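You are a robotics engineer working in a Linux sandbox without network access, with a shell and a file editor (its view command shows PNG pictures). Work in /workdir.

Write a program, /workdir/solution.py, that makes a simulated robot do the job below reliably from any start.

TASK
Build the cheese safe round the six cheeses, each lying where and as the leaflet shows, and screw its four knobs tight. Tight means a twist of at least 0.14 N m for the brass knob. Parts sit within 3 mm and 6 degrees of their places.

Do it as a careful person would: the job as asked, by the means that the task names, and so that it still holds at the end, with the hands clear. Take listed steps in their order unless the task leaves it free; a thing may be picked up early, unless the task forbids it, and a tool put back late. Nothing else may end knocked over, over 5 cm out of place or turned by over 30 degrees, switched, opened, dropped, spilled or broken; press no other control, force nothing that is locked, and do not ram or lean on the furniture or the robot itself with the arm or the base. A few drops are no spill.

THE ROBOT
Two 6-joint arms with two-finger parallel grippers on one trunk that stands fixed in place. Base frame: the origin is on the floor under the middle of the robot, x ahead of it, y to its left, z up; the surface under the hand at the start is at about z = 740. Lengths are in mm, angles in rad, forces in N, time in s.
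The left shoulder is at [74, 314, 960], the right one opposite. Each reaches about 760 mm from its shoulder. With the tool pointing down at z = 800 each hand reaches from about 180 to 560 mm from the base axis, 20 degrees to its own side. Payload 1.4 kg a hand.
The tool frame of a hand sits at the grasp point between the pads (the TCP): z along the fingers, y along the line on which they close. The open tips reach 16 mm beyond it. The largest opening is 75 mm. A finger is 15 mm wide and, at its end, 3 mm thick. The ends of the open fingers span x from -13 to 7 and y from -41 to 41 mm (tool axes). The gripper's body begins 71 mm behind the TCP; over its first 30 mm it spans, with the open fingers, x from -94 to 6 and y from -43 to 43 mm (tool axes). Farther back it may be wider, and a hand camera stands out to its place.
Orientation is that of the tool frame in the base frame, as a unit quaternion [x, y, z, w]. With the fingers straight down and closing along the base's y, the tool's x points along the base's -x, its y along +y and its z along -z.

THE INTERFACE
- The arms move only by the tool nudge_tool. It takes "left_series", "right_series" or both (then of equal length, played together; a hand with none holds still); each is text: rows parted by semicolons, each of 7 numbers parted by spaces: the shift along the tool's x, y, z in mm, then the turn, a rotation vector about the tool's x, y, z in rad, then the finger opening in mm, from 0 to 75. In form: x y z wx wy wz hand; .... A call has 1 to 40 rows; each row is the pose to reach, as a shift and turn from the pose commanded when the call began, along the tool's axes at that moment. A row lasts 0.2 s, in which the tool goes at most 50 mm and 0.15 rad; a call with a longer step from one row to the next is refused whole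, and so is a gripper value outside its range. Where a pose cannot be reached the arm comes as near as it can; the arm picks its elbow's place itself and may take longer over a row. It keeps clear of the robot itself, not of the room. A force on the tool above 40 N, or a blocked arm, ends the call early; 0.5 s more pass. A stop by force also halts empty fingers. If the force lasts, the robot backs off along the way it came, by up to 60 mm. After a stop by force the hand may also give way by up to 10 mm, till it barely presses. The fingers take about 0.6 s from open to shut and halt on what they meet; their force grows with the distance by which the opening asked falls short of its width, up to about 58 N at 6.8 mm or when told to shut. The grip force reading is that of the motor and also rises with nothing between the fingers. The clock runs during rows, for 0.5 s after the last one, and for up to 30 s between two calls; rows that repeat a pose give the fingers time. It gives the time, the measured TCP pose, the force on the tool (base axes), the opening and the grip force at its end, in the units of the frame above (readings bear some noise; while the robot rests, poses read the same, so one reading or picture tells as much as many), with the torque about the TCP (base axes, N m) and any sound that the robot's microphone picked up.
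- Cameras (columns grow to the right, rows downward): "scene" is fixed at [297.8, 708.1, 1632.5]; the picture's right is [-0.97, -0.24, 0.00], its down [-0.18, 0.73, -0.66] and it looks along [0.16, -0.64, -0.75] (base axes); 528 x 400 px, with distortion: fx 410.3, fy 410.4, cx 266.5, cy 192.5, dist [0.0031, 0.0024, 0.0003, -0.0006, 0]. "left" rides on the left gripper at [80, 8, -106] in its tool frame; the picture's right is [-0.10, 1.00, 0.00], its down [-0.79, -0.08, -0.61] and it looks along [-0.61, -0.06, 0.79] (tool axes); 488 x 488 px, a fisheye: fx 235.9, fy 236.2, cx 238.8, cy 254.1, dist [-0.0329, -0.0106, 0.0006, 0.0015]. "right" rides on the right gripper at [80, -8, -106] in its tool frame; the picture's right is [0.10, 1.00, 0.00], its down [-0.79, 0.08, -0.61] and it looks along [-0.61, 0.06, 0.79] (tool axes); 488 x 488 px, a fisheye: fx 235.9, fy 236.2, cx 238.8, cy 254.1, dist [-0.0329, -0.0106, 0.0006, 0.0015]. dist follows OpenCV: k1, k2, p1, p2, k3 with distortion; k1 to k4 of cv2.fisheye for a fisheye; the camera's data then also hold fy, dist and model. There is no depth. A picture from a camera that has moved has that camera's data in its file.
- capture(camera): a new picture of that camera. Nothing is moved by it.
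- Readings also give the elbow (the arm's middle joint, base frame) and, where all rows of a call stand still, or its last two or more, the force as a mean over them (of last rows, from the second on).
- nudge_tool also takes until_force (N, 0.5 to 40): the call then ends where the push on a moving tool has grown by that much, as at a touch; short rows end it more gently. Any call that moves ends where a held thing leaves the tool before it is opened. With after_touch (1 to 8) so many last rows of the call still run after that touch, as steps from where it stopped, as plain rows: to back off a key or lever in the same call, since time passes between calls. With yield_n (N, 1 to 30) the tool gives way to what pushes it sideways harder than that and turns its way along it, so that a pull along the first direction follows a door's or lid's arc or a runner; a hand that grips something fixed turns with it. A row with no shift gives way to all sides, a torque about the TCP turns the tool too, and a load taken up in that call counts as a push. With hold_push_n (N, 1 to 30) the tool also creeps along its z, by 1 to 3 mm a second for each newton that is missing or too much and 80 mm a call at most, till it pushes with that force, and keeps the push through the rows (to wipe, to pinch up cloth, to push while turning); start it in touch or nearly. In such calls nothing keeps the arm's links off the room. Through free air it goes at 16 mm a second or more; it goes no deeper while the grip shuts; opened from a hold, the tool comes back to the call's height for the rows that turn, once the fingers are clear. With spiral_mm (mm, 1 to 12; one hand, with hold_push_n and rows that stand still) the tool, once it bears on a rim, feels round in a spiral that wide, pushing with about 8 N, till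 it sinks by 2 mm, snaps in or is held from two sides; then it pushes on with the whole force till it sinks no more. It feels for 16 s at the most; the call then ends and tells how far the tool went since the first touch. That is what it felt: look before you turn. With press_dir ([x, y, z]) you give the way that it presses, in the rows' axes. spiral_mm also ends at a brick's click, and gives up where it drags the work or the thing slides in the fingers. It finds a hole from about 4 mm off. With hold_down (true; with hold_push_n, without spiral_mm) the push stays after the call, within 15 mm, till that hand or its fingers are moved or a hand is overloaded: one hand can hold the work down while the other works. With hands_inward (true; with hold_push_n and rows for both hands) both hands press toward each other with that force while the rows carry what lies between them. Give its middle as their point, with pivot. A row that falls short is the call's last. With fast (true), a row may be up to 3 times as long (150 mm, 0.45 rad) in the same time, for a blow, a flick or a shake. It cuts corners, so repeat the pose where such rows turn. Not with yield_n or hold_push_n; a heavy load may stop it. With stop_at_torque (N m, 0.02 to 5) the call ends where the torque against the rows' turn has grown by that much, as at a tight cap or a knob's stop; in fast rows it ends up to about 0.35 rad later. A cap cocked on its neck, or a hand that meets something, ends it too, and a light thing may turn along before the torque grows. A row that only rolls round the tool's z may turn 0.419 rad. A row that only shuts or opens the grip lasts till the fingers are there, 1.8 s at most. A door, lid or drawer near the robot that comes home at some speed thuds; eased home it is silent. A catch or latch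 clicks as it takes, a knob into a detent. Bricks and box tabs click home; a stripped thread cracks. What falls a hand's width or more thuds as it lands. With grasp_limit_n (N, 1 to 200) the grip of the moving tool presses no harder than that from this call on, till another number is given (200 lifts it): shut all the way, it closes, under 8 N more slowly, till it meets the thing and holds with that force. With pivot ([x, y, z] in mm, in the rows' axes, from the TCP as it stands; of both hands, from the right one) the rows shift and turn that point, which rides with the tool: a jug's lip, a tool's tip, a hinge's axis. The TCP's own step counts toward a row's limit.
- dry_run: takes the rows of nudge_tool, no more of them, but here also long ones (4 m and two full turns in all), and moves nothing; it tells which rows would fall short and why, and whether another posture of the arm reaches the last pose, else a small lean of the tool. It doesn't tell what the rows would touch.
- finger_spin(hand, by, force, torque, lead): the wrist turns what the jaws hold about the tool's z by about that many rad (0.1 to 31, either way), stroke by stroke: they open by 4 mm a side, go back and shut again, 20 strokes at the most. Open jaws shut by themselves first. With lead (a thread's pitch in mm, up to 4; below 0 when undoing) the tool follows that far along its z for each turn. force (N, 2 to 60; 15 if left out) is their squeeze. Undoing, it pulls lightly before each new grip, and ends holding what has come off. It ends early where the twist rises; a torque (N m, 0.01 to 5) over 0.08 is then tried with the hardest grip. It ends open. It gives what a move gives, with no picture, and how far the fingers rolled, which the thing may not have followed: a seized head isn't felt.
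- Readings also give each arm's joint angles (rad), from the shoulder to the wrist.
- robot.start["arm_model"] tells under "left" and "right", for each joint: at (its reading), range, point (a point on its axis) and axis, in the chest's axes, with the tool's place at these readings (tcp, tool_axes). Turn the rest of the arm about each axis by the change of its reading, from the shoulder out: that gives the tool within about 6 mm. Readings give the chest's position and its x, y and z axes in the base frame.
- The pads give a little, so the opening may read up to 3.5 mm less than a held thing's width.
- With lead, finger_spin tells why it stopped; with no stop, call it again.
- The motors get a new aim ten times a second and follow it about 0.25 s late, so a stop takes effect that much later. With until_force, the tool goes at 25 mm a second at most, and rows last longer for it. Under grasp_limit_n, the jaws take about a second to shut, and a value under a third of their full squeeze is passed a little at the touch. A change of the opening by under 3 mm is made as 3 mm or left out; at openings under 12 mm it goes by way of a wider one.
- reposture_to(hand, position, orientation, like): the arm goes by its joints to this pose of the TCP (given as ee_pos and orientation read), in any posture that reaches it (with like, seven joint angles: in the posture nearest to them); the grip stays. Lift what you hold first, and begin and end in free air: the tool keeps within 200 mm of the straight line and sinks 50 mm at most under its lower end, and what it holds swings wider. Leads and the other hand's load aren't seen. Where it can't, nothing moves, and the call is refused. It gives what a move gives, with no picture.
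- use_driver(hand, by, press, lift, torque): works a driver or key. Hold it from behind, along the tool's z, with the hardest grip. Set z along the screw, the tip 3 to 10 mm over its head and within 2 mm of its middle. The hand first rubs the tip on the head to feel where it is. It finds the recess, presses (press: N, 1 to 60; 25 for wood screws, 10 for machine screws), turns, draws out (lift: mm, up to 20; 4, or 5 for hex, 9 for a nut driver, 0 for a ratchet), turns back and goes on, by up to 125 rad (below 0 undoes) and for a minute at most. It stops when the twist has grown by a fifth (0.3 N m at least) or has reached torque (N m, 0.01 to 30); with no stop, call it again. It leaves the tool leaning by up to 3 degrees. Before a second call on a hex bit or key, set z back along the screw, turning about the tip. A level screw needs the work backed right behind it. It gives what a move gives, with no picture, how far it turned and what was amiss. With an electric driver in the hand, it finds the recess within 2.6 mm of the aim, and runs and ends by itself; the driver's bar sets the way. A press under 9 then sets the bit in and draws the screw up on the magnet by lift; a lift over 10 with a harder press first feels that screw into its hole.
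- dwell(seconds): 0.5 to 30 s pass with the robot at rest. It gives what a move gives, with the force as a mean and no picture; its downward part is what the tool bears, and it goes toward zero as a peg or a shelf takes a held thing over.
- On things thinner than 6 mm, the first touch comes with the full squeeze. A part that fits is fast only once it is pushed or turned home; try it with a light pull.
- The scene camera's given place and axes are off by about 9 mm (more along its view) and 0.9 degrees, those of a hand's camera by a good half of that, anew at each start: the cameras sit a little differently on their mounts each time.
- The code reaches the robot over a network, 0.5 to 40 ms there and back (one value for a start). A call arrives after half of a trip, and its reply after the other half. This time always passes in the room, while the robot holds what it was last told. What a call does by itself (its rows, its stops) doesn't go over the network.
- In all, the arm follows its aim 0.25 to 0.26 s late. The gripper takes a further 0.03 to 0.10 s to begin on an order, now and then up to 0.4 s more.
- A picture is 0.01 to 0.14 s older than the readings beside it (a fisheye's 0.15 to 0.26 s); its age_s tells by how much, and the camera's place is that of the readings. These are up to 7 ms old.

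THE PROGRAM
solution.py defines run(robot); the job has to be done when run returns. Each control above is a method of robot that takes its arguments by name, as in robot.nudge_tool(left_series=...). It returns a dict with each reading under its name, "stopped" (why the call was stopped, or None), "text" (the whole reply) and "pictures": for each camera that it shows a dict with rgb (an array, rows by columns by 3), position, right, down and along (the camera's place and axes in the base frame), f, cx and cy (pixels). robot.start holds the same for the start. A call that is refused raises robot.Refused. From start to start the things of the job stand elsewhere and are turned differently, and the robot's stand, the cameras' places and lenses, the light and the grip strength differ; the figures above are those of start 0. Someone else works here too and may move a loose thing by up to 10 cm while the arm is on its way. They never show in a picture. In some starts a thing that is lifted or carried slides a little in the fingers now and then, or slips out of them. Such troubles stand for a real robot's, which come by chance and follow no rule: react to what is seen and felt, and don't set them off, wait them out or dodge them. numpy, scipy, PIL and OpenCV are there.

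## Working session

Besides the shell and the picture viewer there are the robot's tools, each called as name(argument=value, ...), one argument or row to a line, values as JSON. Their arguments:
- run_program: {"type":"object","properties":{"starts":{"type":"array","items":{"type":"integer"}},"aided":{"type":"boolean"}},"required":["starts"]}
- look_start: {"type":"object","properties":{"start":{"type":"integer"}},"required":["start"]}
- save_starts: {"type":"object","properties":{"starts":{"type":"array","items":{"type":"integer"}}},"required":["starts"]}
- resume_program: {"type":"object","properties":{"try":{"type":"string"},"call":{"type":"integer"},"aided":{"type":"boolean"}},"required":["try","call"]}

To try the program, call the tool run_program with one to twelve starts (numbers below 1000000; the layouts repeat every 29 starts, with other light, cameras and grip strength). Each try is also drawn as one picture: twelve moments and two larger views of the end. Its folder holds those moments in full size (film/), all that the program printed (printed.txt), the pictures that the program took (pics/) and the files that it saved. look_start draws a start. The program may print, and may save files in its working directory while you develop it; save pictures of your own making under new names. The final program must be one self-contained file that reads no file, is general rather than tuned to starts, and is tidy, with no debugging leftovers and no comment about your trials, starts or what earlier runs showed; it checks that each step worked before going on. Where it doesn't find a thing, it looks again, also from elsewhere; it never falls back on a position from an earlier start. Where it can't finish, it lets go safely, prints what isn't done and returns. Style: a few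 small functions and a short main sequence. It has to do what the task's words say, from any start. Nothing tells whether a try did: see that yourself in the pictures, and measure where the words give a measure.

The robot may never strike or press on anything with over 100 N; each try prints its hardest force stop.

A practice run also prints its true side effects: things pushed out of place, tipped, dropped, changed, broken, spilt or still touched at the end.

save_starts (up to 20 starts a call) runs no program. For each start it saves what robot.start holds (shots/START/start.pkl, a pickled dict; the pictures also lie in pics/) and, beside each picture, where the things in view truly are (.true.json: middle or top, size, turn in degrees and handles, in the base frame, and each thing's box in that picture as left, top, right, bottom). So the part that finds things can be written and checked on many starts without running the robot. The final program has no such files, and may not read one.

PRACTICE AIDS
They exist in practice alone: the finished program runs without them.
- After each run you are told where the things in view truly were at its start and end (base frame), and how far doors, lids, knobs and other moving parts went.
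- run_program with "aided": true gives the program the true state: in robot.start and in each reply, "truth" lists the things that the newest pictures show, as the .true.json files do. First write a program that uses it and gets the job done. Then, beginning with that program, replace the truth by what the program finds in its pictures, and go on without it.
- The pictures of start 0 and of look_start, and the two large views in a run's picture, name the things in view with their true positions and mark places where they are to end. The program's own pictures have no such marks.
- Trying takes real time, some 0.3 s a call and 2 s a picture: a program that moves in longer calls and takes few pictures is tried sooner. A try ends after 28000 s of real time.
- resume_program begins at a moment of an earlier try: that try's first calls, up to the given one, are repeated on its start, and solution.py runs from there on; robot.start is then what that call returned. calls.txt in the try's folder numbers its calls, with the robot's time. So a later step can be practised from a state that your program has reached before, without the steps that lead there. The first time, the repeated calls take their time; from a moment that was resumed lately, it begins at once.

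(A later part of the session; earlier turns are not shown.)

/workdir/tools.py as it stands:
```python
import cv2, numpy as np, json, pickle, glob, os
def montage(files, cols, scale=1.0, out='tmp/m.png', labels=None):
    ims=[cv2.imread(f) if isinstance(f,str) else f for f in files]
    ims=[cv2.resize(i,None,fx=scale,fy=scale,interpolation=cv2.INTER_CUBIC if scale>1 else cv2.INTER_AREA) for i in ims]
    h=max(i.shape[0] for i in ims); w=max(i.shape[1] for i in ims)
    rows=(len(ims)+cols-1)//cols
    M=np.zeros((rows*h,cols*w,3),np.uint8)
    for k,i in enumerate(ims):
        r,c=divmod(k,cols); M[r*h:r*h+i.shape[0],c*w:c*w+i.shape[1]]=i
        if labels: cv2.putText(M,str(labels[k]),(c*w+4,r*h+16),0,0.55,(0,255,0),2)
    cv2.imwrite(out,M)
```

View /workdir/tmp/a.png

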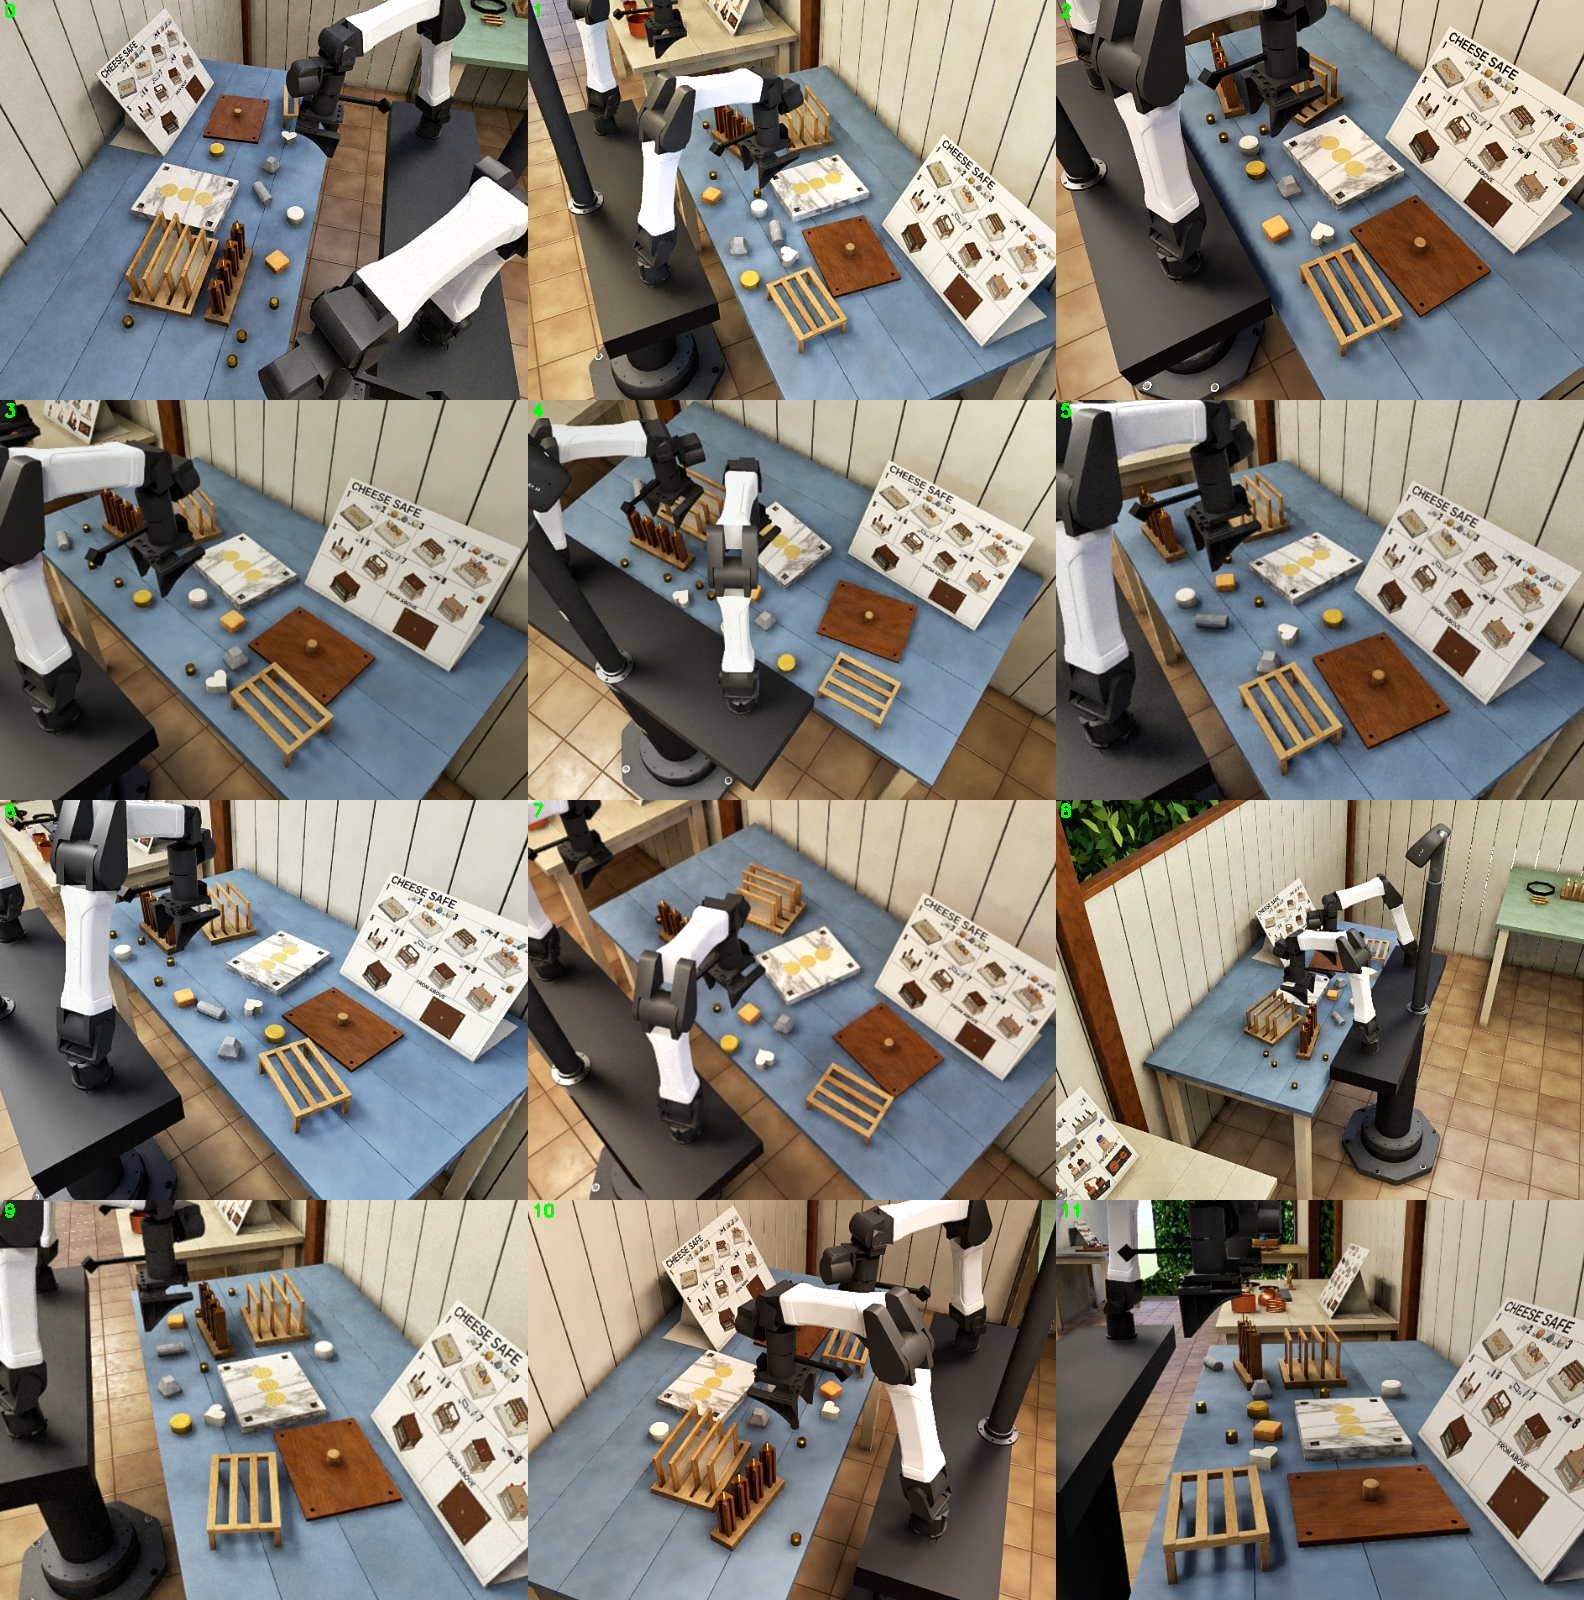

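View /workdir/tmp/b.png

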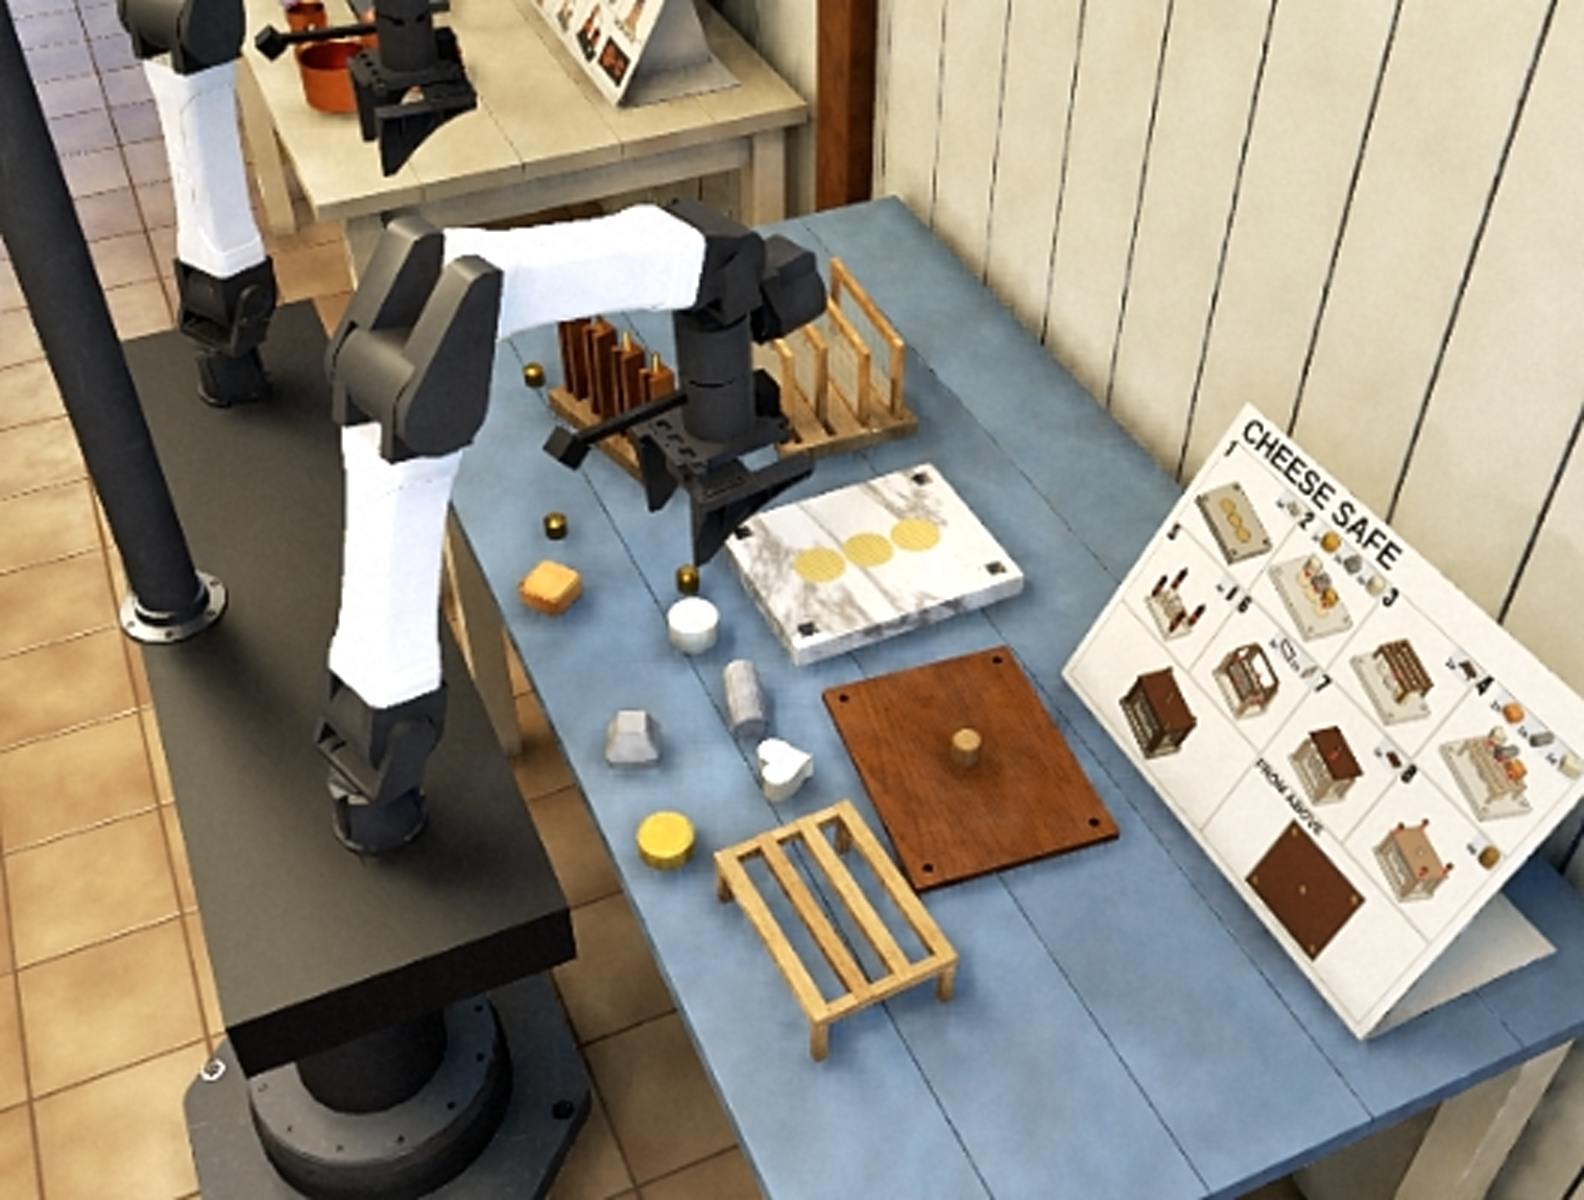

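```bash
cd /workdir; python3 -c "
from tools import *
montage(['shots/%d/pics/000_scene.png'%i for i in range(12,29)],4,0.8,'tmp/a.png',list(range(12,29)))
for s in range(29):
    S=pickle.load(open('shots/%d/start.pkl'%s,'rb'))
    p=S['pictures']
    print(s,S['left_ee_pos'],S['right_ee_pos'],S['chest position'],'scene',p['scene']['position'],p['scene']['f'],p['scene']['rgb'].shape,'L',p['left']['f'],p['left']['rgb'].shape,p['left']['model'],p['right']['f'])
"
```

```text
0 [225.4, 503.1, 963.3] [322.4, -86.0, 963.2] [-0.1, -0.1, 959.9] scene [ 297.8  708.1 1632.5] 410.3 (400, 528, 3) L 235.9 (488, 488, 3) fisheye 235.9
1 [265.6, 459.2, 1003.2] [346.7, -189.2, 963.1] [0.1, -0.2, 960.1] scene [   18.2 -1145.9  1831.9] 549.6 (400, 528, 3) L 235.9 (488, 488, 3) fisheye 235.9
2 [273.4, 444.4, 960.5] [286.5, -171.7, 994.9] [-0.0, 0.1, 960.3] scene [  61.3 -780.  1535.8] 447.4 (400, 528, 3) L 235.9 (488, 488, 3) fisheye 235.9
3 [293.7, 410.5, 1005.1] [319.5, -230.1, 963.4] [0.1, 0.0, 960.0] scene [  10.7 -839.7 1546. ] 444.7 (400, 528, 3) L 235.9 (488, 488, 3) fisheye 235.9
4 [307.7, 129.3, 963.2] [323.0, -86.7, 963.2] [-0.1, 0.1, 959.9] scene [-228.1 -622.6 2066.3] 549.6 (400, 528, 3) L 235.9 (488, 488, 3) fisheye 235.9
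5 [244.3, 486.5, 963.4] [308.4, -127.6, 986.5] [0.1, 0.1, 960.2] scene [ 102.1 -792.4 1460. ] 438.0 (400, 528, 3) L 235.9 (488, 488, 3) fisheye 235.9
6 [267.5, 455.3, 962.1] [316.0, -109.9, 963.3] [-0.0, 0.0, 960.0] scene [   7.3 -884.5 1450.6] 430.7 (400, 528, 3) L 235.9 (488, 488, 3) fisheye 235.9
7 [266.0, 454.5, 961.7] [300.6, -144.6, 963.0] [-0.0, -0.1, 959.9] scene [-102.1 -819.  1978.8] 546.8 (400, 528, 3) L 235.9 (488, 488, 3) fisheye 235.9
8 [333.3, 211.7, 962.2] [323.3, -86.0, 962.4] [0.1, 0.0, 959.9] scene [-320.8 1735.6 2191.1] 549.6 (400, 528, 3) L 235.9 (488, 488, 3) fisheye 235.9
9 [349.8, 184.8, 962.1] [303.8, -139.1, 962.0] [0.0, -0.0, 960.2] scene [  286.3 -1081.5  1467.4] 493.2 (400, 528, 3) L 235.9 (488, 488, 3) fisheye 235.9
10 [349.3, 185.8, 962.9] [266.7, -61.7, 1007.5] [0.1, -0.1, 959.8] scene [  96.9  959.8 1712.2] 549.6 (400, 528, 3) L 235.9 (488, 488, 3) fisheye 235.9
11 [303.9, 253.0, 962.9] [266.3, -58.2, 963.1] [0.2, -0.1, 959.8] scene [ 375.9 -948.1 1155.3] 510.8 (400, 528, 3) L 235.9 (488, 488, 3) fisheye 235.9
12 [270.2, 446.4, 960.7] [304.5, -136.5, 963.2] [0.0, 0.0, 960.0] scene [  49.3  392.8 1745. ] 350.0 (400, 528, 3) L 235.9 (488, 488, 3) fisheye 235.9
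13 [328.3, 221.7, 962.5] [323.0, -86.0, 963.2] [0.3, -0.1, 960.0] scene [  165.8 -1186.7  1744.4] 549.6 (400, 528, 3) L 235.9 (488, 488, 3) fisheye 235.9
14 [299.0, 148.5, 1016.5] [306.0, -132.8, 963.2] [-0.0, -0.1, 959.8] scene [  -83.  -1186.5  1593.4] 549.6 (400, 528, 3) L 235.9 (488, 488, 3) fisheye 235.9
15 [268.5, 449.9, 1010.8] [289.3, -166.1, 986.6] [-0.3, -0.0, 959.9] scene [ 141.4   57.2 1969.9] 442.3 (400, 528, 3) L 235.9 (488, 488, 3) fisheye 235.9
16 [240.7, 484.8, 1018.3] [311.6, -119.8, 963.1] [0.1, 0.1, 959.9] scene [ 261.2 -882.8 1575.2] 438.5 (400, 528, 3) L 235.9 (488, 488, 3) fisheye 235.9
17 [292.5, 266.7, 1031.0] [273.8, -6.3, 962.1] [-0.1, -0.2, 960.0] scene [-108.5  103.9 2240.8] 549.6 (400, 528, 3) L 235.9 (488, 488, 3) fisheye 235.9
18 [337.9, 204.1, 962.9] [270.7, -445.3, 961.5] [0.1, 0.2, 960.1] scene [ 363.5 -743.8 1664.8] 360.8 (400, 528, 3) L 235.9 (488, 488, 3) fisheye 235.9
19 [309.3, 124.2, 963.3] [308.3, -128.3, 990.5] [-0.1, 0.0, 960.1] scene [-120.5  908.3 1829.1] 526.5 (400, 528, 3) L 235.9 (488, 488, 3) fisheye 235.9
20 [287.5, 417.6, 960.2] [306.5, -249.3, 1016.6] [0.1, 0.0, 959.9] scene [    3.1 -1244.1  1711.1] 549.6 (400, 528, 3) L 235.9 (488, 488, 3) fisheye 235.9
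21 [277.9, 441.0, 962.5] [359.7, -218.3, 963.1] [0.1, 0.0, 960.1] scene [ 202.   516.9 1768.8] 454.6 (400, 528, 3) L 235.9 (488, 488, 3) fisheye 235.9
22 [327.3, 221.1, 984.7] [265.5, -68.3, 991.5] [0.1, 0.0, 960.1] scene [  102.4 -1044.4  1251. ] 441.7 (400, 528, 3) L 235.9 (488, 488, 3) fisheye 235.9
23 [267.0, 454.1, 962.6] [312.4, -119.0, 963.2] [0.0, -0.1, 960.2] scene [ 211.6  597.7 1704.2] 349.0 (400, 528, 3) L 235.9 (488, 488, 3) fisheye 235.9
24 [317.5, 235.1, 984.6] [270.7, -37.5, 963.3] [0.1, 0.0, 960.0] scene [ 108.4  614.3 1644.7] 399.2 (400, 528, 3) L 235.9 (488, 488, 3) fisheye 235.9
25 [232.9, 490.2, 964.1] [268.0, -56.1, 963.3] [-0.0, 0.1, 959.9] scene [ 199.  -802.5 1555.4] 395.5 (400, 528, 3) L 235.9 (488, 488, 3) fisheye 235.9
26 [242.2, 481.6, 984.9] [266.2, -59.3, 963.2] [-0.1, -0.1, 960.0] scene [ -26.  -977.1 1194.5] 437.8 (400, 528, 3) L 235.9 (488, 488, 3) fisheye 235.9
27 [320.5, 93.8, 963.1] [340.0, -200.2, 963.3] [-0.0, -0.0, 960.0] scene [ 267.8 -920.2 1641.5] 471.9 (400, 528, 3) L 235.9 (488, 488, 3) fisheye 235.9
28 [233.7, 491.1, 1015.5] [316.4, -108.2, 962.1] [0.1, -0.0, 960.0] scene [ 315.6 -854.7 1454.3] 390.4 (400, 528, 3) L 235.9 (488, 488, 3) fisheye 235.9
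```

View /workdir/tmp/a.png

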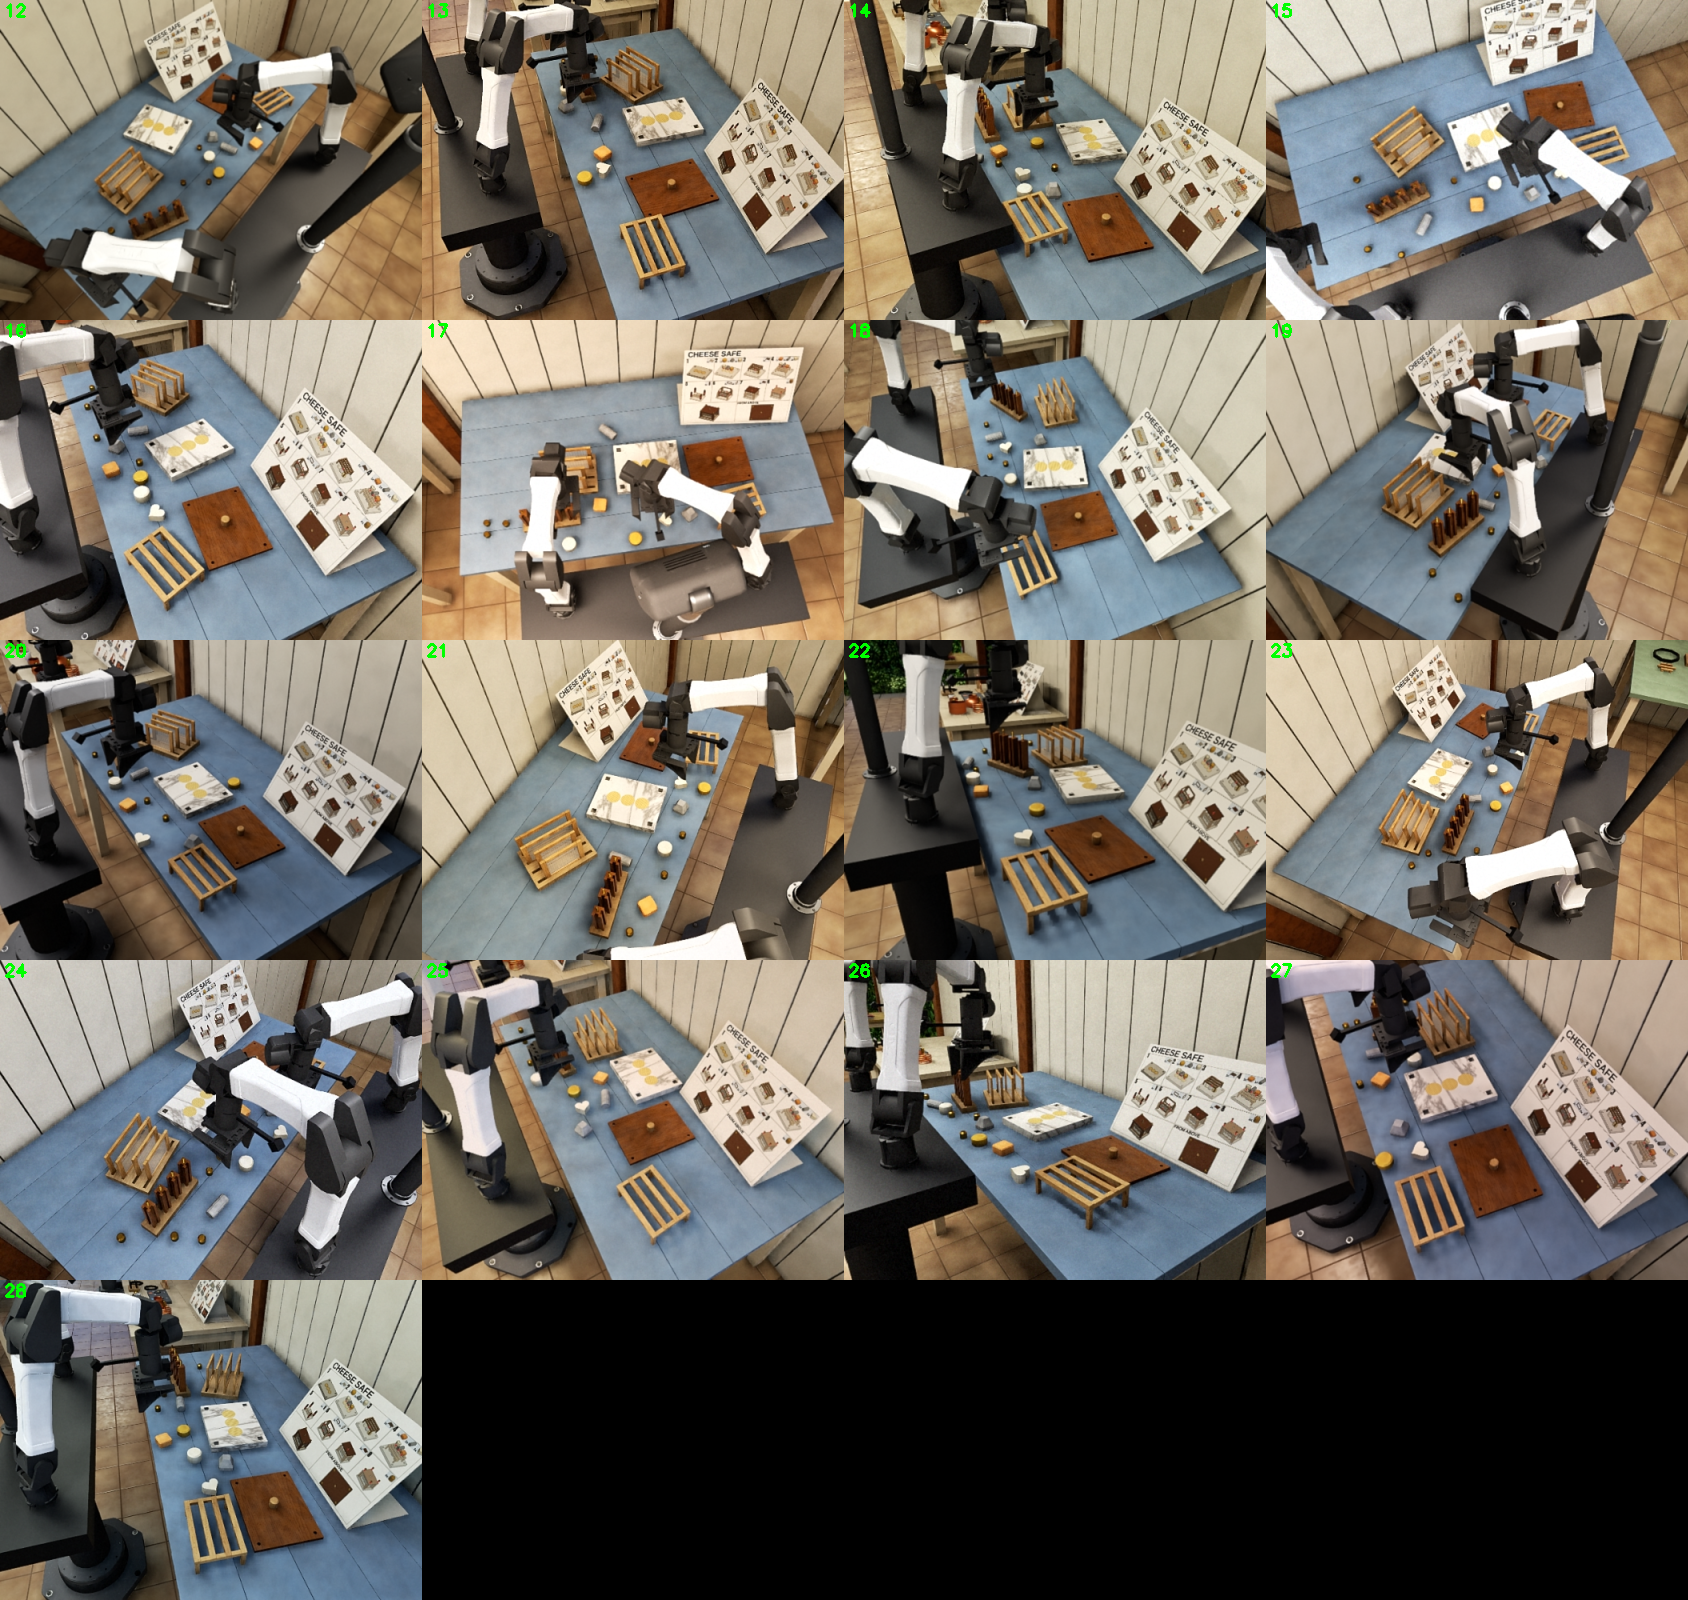

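```bash
cd /workdir; python3 -c "
from tools import *
montage(['shots/%d/pics/000_%s.png'%(i,c) for i,c in [(0,'right'),(4,'left'),(9,'left'),(17,'right')]],2,1.7,'tmp/a.png')
"; python3 -c "import numpy,scipy,cv2,PIL;print(numpy.__version__,scipy.__version__,cv2.__version__,PIL.__version__)"; python3 -c "import matplotlib" ; python3 -c "import numba"; which gcc g++ cc
```

```text
2.3.5 1.16.1 4.12.0 12.3.0Traceback (most recent call last):
  File "<string>", line 1, in <module>
    import matplotlib
ModuleNotFoundError: No module named 'matplotlib'
Traceback (most recent call last):
  File "<string>", line 1, in <module>
    import numba
ModuleNotFoundError: No module named 'numba'
which: no gcc in (/usr/local/sbin:/usr/local/bin:/usr/sbin:/usr/bin:/sbin:/bin)
which: no g++ in (/usr/local/sbin:/usr/local/bin:/usr/sbin:/usr/bin:/sbin:/bin)
which: no cc in (/usr/local/sbin:/usr/local/bin:/usr/sbin:/usr/bin:/sbin:/bin)
```

View /workdir/tmp/a.png

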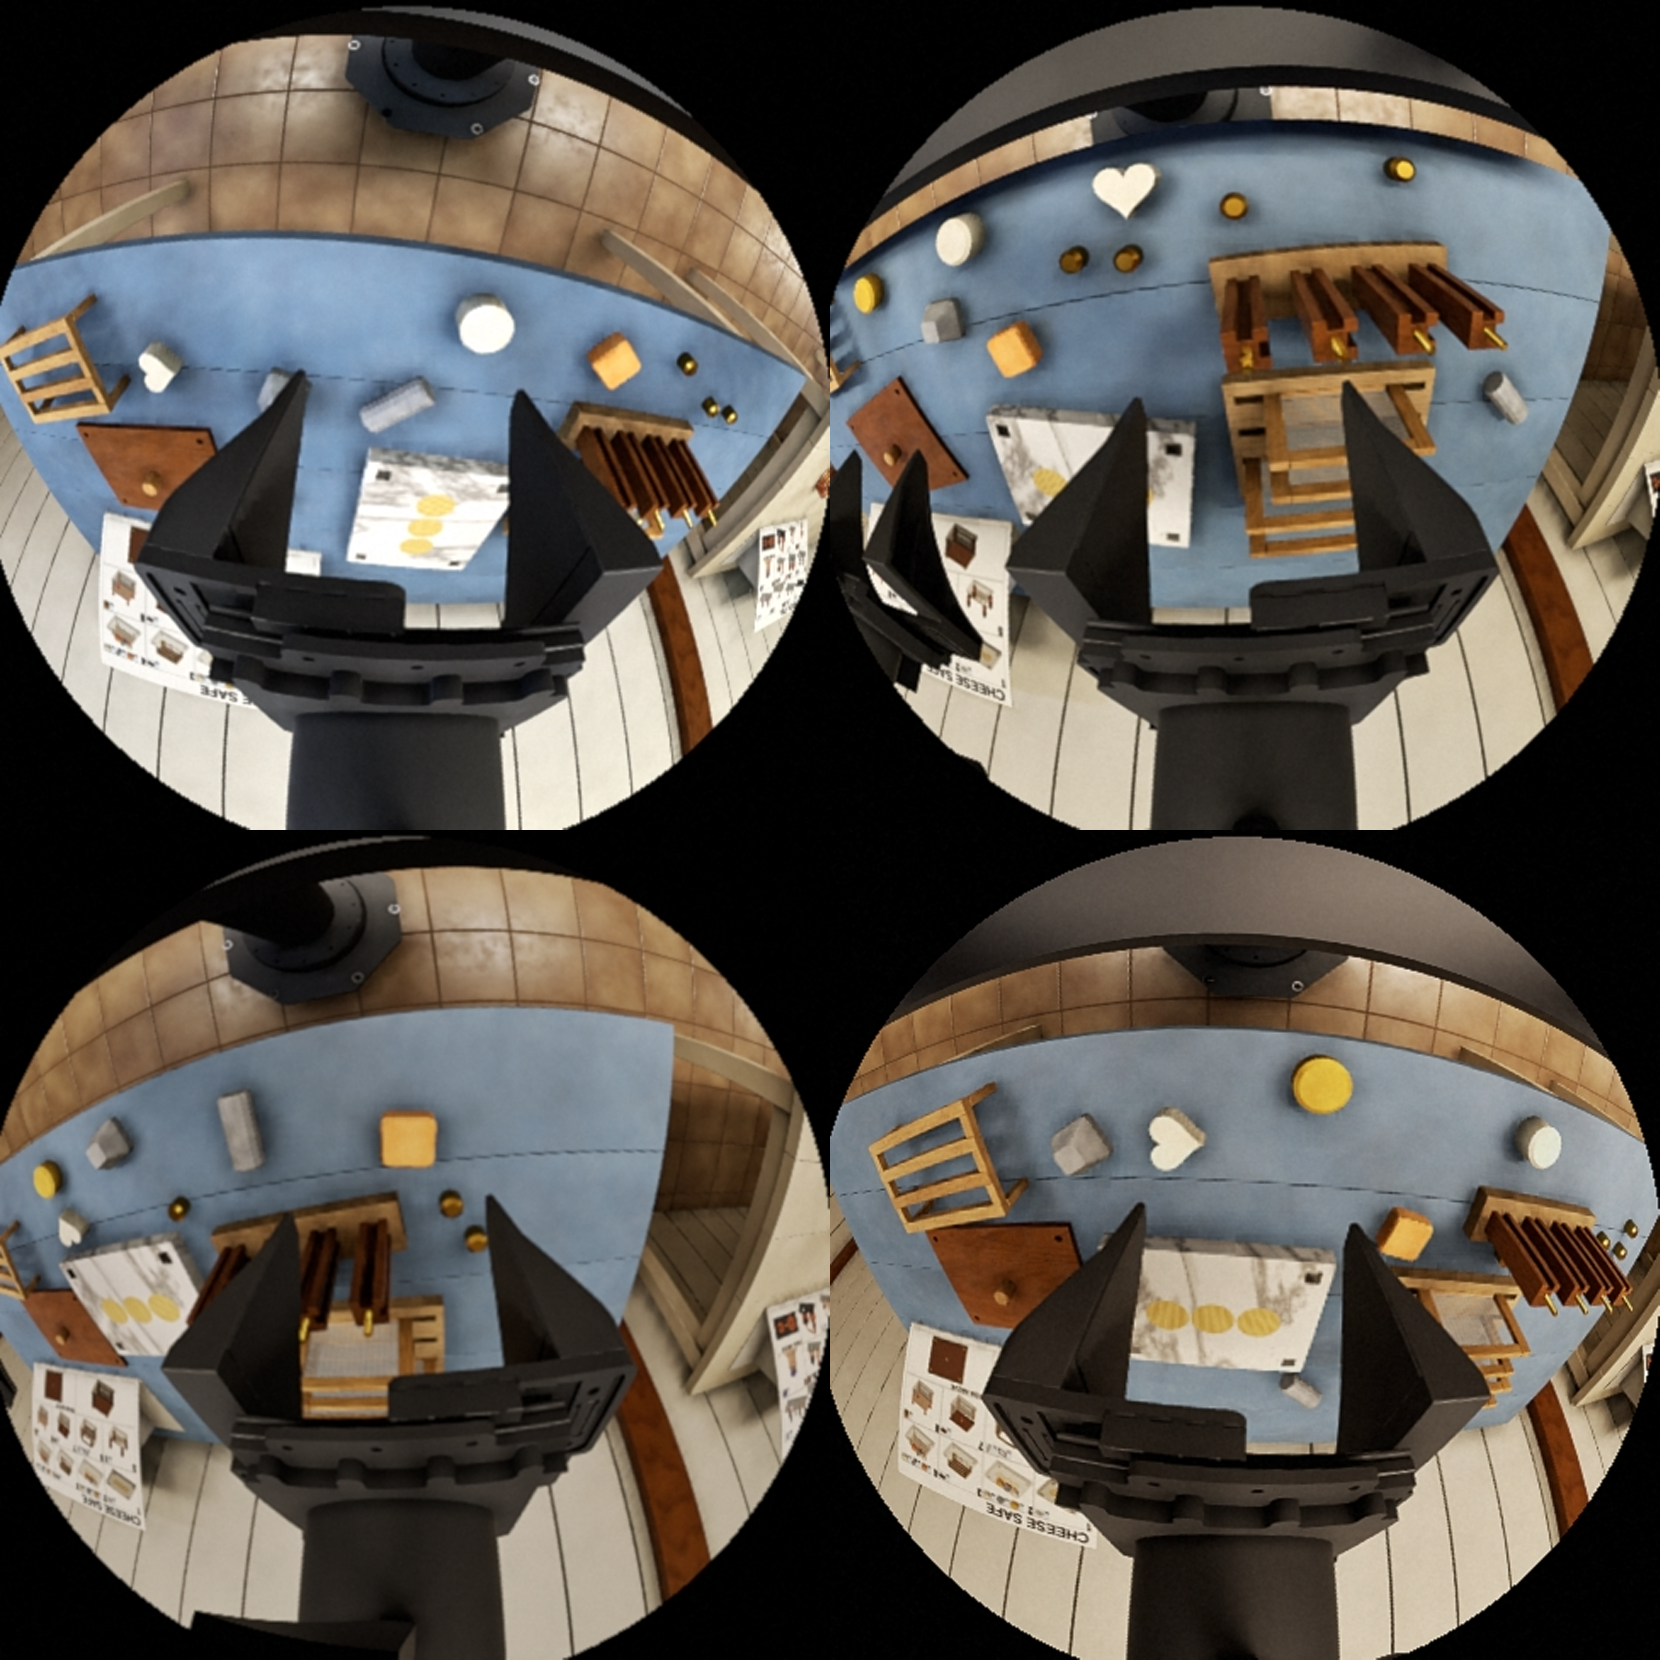

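```bash
cd /workdir; cat > kin.py <<'E'
import numpy as np
from scipy.spatial.transform import Rotation as Rot
def rotv(v): return Rot.from_rotvec(v).as_matrix()
class Kin:
    def __init__(s, m, chest=(0,0,960), axes=np.eye(3)):
        keep=[0,1,3,4,5,6]
        A=np.array(axes).T
        s.at=np.array(m['at'])[keep]; s.rng=np.array(m['range'])[keep]
        s.pt=np.array(m['point'])[keep]@A.T+chest; s.ax=np.array(m['axis'])[keep]@A.T
        s.ax/=np.linalg.norm(s.ax,axis=1)[:,None]
        s.tcp=A@np.array(m['tcp'])+chest; s.R=A@np.array(m['tool_axes']).T
    def fk(s,q,full=False):
        R=np.eye(3); t=np.zeros(3); P=[];X=[]
        for i in range(6):
            p=R@s.pt[i]+t; a=R@s.ax[i]; P.append(p);X.append(a)
            Q=rotv(a*(q[i]-s.at[i])); R=Q@R; t=Q@(t-p)+p
        if full: return R@s.tcp+t,R@s.R,np.array(P),np.array(X)
        return R@s.tcp+t,R@s.R
E
python3 -c "
from kin import *; import pickle
np.set_printoptions(precision=3,suppress=True,linewidth=150)
for st in (0,1,7):
  S=pickle.load(open('shots/%d/start.pkl'%st,'rb'))
  for h in ('left','right'):
    k=Kin(S['arm_model'][h])
    p,R,P,X=k.fk(np.array([0,0,np.pi/2,np.pi/2,np.pi/2,0]),True)
    print(st,h,p,R.ravel()); 
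    if st<1: print(P,X)
"

```

```text
0 left [ 280.961  299.928 1043.67 ] [-1.  0.  0.  0.  1. -0. -0. -0. -1.]
[[  60.     300.     919.1  ]
 [  80.014  300.024  960.   ]
 [  80.007  299.961 1223.992]
 [ 324.971  299.963 1283.965]
 [ 364.497  300.008 1209.971]
 [ 324.997  299.973 1174.663]] [[ 0.  0. -1.]
 [ 0.  1.  0.]
 [ 0.  1. -0.]
 [ 0.  1.  0.]
 [ 1. -0.  0.]
 [-0.  0.  1.]]
0 right [ 281.048 -299.985 1043.748] [-1. -0.  0.  0.  1.  0. -0.  0. -1.]
[[  60.    -300.     919.1  ]
 [  79.948 -299.967  960.   ]
 [  80.033 -299.968 1224.041]
 [ 324.942 -300.005 1284.077]
 [ 364.484 -299.946 1210.045]
 [ 324.989 -299.948 1174.775]] [[ 0.  0.  1.]
 [ 0.  1.  0.]
 [ 0.  1.  0.]
 [ 0.  1.  0.]
 [-1.  0. -0.]
 [ 0.  0. -1.]]
1 left [ 280.998  299.968 1043.735] [-1. -0.  0. -0.  1. -0. -0. -0. -1.]
1 right [ 280.946 -300.016 1043.736] [-1. -0. -0. -0.  1. -0.  0. -0. -1.]
7 left [ 280.941  299.931 1043.72 ] [-1.  0. -0.  0.  1. -0.  0. -0. -1.]
7 right [ 281.06  -300.004 1043.699] [-1. -0.  0. -0.  1.  0. -0.  0. -1.]
```

```bash
cd /workdir; mkdir -p src; cat > src/k.py <<'E'
import numpy as np
import cv2
from scipy.spatial.transform import Rotation

SIDE = {"left": 1.0, "right": -1.0}
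Q_LOW = np.array([-2.583, -1.536, 0.035, -1.536, 0.035, -2.059])
Q_HIGH = np.array([3.019, 2.059, 3.054, 1.536, 3.107, 2.059])
UPPER, FORE, FORE_BEND = 264.0, np.hypot(245.0, 60.0), np.arctan2(60.0, 245.0)
EX, EY, EZ = np.eye(3)
DOWN = np.diag([-1.0, 1.0, -1.0])


def rot(v):
    return cv2.Rodrigues(np.asarray(v, float))[0]


def rotvec(R):
    return Rotation.from_matrix(R).as_rotvec()


def pose(p=(0, 0, 0), R=None):
    T = np.eye(4)
    T[:3, 3] = p
    if R is not None:
        T[:3, :3] = R
    return T


def inv(T):
    return pose(-T[:3, :3].T @ T[:3, 3], T[:3, :3].T)


def apply(T, P):
    return np.asarray(P, float) @ T[:3, :3].T + T[:3, 3]


def chain(hand, q):
    """Joint points, joint axes and tool pose for six joint angles."""
    s = SIDE[hand]
    links = (((60, 300 * s, 960), -s * EZ, q[0]), ((20, 0, 0), EY, q[1]), ((0, 0, 264), EY, q[2] - np.pi / 2),
             ((245, 0, 60), EY, q[3] - np.pi / 2), ((0, 0, -74), s * EX, q[4] - np.pi / 2), ((0, 0, 0), s * EZ, q[5]))
    p, R, points, axes = np.zeros(3), np.eye(3), [], []
    for step, axis, angle in links:
        p = p + R @ step
        points.append(p)
        axes.append(R @ axis)
        R = R @ rot(axis * angle)
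    return np.array(points), np.array(axes), pose(p + R @ (-44.0, 0, -166.3), R @ DOWN)


def fk(hand, q):
    return chain(hand, q)[2]


def ik(hand, T):
    """Joint angles (elbow up) for a tool pose, and how far inside the arm's limits they lie (rad)."""
    s = SIDE[hand]
    w = T[:3, 3] - 44.0 * T[:3, 0] - 166.3 * T[:3, 2] - (60, 300 * s, 960)
    turn = np.arctan2(w[1], w[0])
    R = rot(-turn * EZ) @ T[:3, :3] @ DOWN
    side = np.arcsin(np.clip(-R[1, 2], -1, 1))
    pitch = np.arctan2(R[0, 2], R[2, 2])
    roll = np.arctan2(R[1, 0], R[1, 1])
    r, z = np.hypot(w[0], w[1]) - 20 + 74 * np.sin(pitch), w[2] + 74 * np.cos(pitch)
    d = np.hypot(r, z)
    bend = np.arccos(np.clip((d * d - UPPER ** 2 - FORE ** 2) / (2 * UPPER * FORE), -1, 1))
    q2 = np.arctan2(r, z) - np.arctan2(FORE * np.sin(bend), UPPER + FORE * np.cos(bend))
    q4 = bend + FORE_BEND
    q = np.array([-s * turn, q2, q4, pitch - q2 - q4 + np.pi, s * side + np.pi / 2, s * roll])
    return q, min(np.min(q - Q_LOW), np.min(Q_HIGH - q), (UPPER + FORE - d) / 100)


def tool_frame(yaw, tilt=0.0, lean=0.0):
    """Fingers down, camera side facing away from `yaw`, tips swung ahead by `tilt` and to the left by `lean`."""
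    return rot(yaw * EZ) @ rot(-tilt * EY) @ rot(lean * EX) @ DOWN
E
python3 -c "
import sys; sys.path.insert(0,'src')
from k import *; import pickle
np.set_printoptions(precision=3,suppress=True,linewidth=150)
for st in (0,1,7):
  S=pickle.load(open('shots/%d/start.pkl'%st,'rb'))
  for h in ('left','right'):
    q=np.delete(S[h+'_joint angles'],2); T=fk(h,q); print(T[:3,3],S[h+'_ee_pos'],Rotation.from_matrix(T[:3,:3]).as_quat(),S[h+'_orientation'],ik(h,T)[0]-q)
rng=np.random.default_rng(0)
e=0
for i in range(1000):
  q=np.array([rng.uniform(-1,1),rng.uniform(0,1.2),rng.uniform(.4,2),rng.uniform(0,1.5),rng.uniform(.6,2.5),rng.uniform(-2,2)])
  for h in SIDE: e=max(e,np.abs(ik(h,fk(h,q))[0]-q).max())
print(e)
# reach vs tilt
for z in (755,780,850,900,950):
  o=[]
  for t in (0,10,20,30,40,50,60,75,90):
    r=[x for x in range(200,900,2) if ik('left',pose((60+x,300,z),tool_frame(0,np.radians(t))))[1]>0.03]
    o.append((min(r),max(r)) if r else None)
  print(z,o)
"

```

```text
[225.069 503.101 963.496] [225.4, 503.1, 963.3] [-0.002  1.     0.005 -0.002] [-0.002, 1.0, 0.004, -0.001] [-0.  0. -0.  0.  0.  0.]
[322.393 -85.631 963.575] [322.4, -86.0, 963.2] [-0.001  1.    -0.004 -0.001] [-0.001, 1.0, -0.004, -0.001] [ 0. -0.  0. -0.  0.  0.]
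[ 265.342  459.353 1003.061] [265.6, 459.2, 1003.2] [-0.002  1.     0.004  0.   ] [-0.001, 1.0, 0.004, 0.0] [-0. -0.  0.  0.  0. -0.]
[ 346.708 -188.693  962.929] [346.7, -189.2, 963.1] [-0.001  1.    -0.     0.   ] [-0.001, 1.0, 0.0, 0.0] [-0. -0. -0.  0.  0. -0.]
[265.725 454.725 961.504] [266.0, 454.5, 961.7] [-0.002  1.     0.004 -0.002] [-0.002, 1.0, 0.004, -0.002] [ 0. -0. -0.  0.  0.  0.]
[ 300.696 -144.499  963.305] [300.6, -144.6, 963.0] [ 0.     1.     0.001 -0.001] [0.0, 1.0, 0.001, -0.001] [ 0. -0.  0. -0.  0. -0.]
1.354472090042691e-14
755 [(200, 488), (200, 530), (200, 572), (200, 614), (234, 652), (268, 688), (326, 716), (468, 744), (588, 746)]
780 [(200, 484), (200, 526), (200, 570), (200, 612), (228, 652), (270, 688), (298, 718), (448, 748), (580, 754)]
850 [(200, 472), (200, 512), (200, 556), (200, 600), (200, 642), (226, 682), (286, 716), (346, 752), (536, 768)]
900 [(200, 450), (200, 496), (200, 540), (200, 586), (200, 630), (200, 672), (200, 708), (322, 752), (476, 772)]
950 [(200, 410), (200, 474), (200, 518), (200, 564), (200, 612), (200, 656), (200, 696), (218, 744), (348, 772)]
```

```bash
cd /workdir; cat > src/x0.py <<'E'
import pickle, time
LOG = []
class Arm0:
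    def __init__(s, robot, hand):
        s.robot, s.hand = robot, hand
        s.take(robot.start); s.cmd = s.T.copy(); s.width = 75.0
    def take(s, r):
        s.r = r
        if s.hand + "_ee_pos" in r:
            s.q = np.delete(r[s.hand + "_joint angles"], 2)
            s.T = pose(r[s.hand + "_ee_pos"], Rotation.from_quat(r[s.hand + "_orientation"]).as_matrix())
    def play(s, poses, widths=None, **kw):
        for k in range(0, len(poses), 40):
            rows = []
            for i, T in enumerate(poses[k:k + 40]):
                D = inv(s.cmd) @ T
                w = s.width if widths is None else widths[k + i]
                rows.append(" ".join("%.4f" % v for v in (*D[:3, 3], *rotvec(D[:3, :3]), w)))
            r = s.robot.nudge_tool(**{s.hand + "_series": "; ".join(rows)}, **kw)
            s.cmd = T.copy(); s.width = w; s.take(r)
            LOG.append(dict(r, hand=s.hand, cmd=s.cmd.copy()))
            if r["stopped"]: print("STOP", r["stopped"]); break
        return r
    def go(s, T, step=30.0, turn=0.12, joint=True, **kw):
        qa, qb = ik(s.hand, s.cmd)[0], ik(s.hand, T)[0]
        D = inv(s.cmd) @ T
        n = int(max(np.linalg.norm(D[:3, 3]) / step, np.linalg.norm(rotvec(D[:3, :3])) / turn, np.abs(qa - qb).max() / turn if joint else 0)) + 1
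        if joint: P = [fk(s.hand, qa + (qb - qa) * i / n) for i in range(1, n + 1)]
        else: P = [s.cmd @ pose(D[:3, 3] * i / n, rot(rotvec(D[:3, :3]) * i / n)) for i in range(1, n + 1)]
        return s.play(P, **kw)
    def look(s, cam=None):
        r = s.robot.capture(camera=cam or s.hand)
        LOG.append(dict(r, hand=s.hand, cmd=s.cmd.copy()))
        return r
def thing(r, name): return [t for t in (r["truth"]["things"] if isinstance(r["truth"], dict) else r["truth"]) if t["name"] == name]
E
cat > src/e1.py <<'E'
def run(robot):
    print(robot.start.keys()); print(robot.start.get("truth"))
    A = Arm0(robot, "right")
    t=time.time()
    for (p,yaw,tilt) in [((480,-330,1000),0,40),((560,-330,980),0,60),((600,-300,950),0,70),((600,-420,950),0,70)]:
        T=pose(p,tool_frame(np.radians(yaw),np.radians(tilt)))
        print(ik("right",T))
        r=A.go(T); print(r["text"], list(r.get("pictures",{})), time.time()-t)
        r=A.look(); print(r["text"], list(r.keys()), time.time()-t)
    A.look("scene")
    pickle.dump(LOG,open("log.pkl","wb"))
E
cat src/k.py src/x0.py src/e1.py > solution.py
```

```text
(no output)
```

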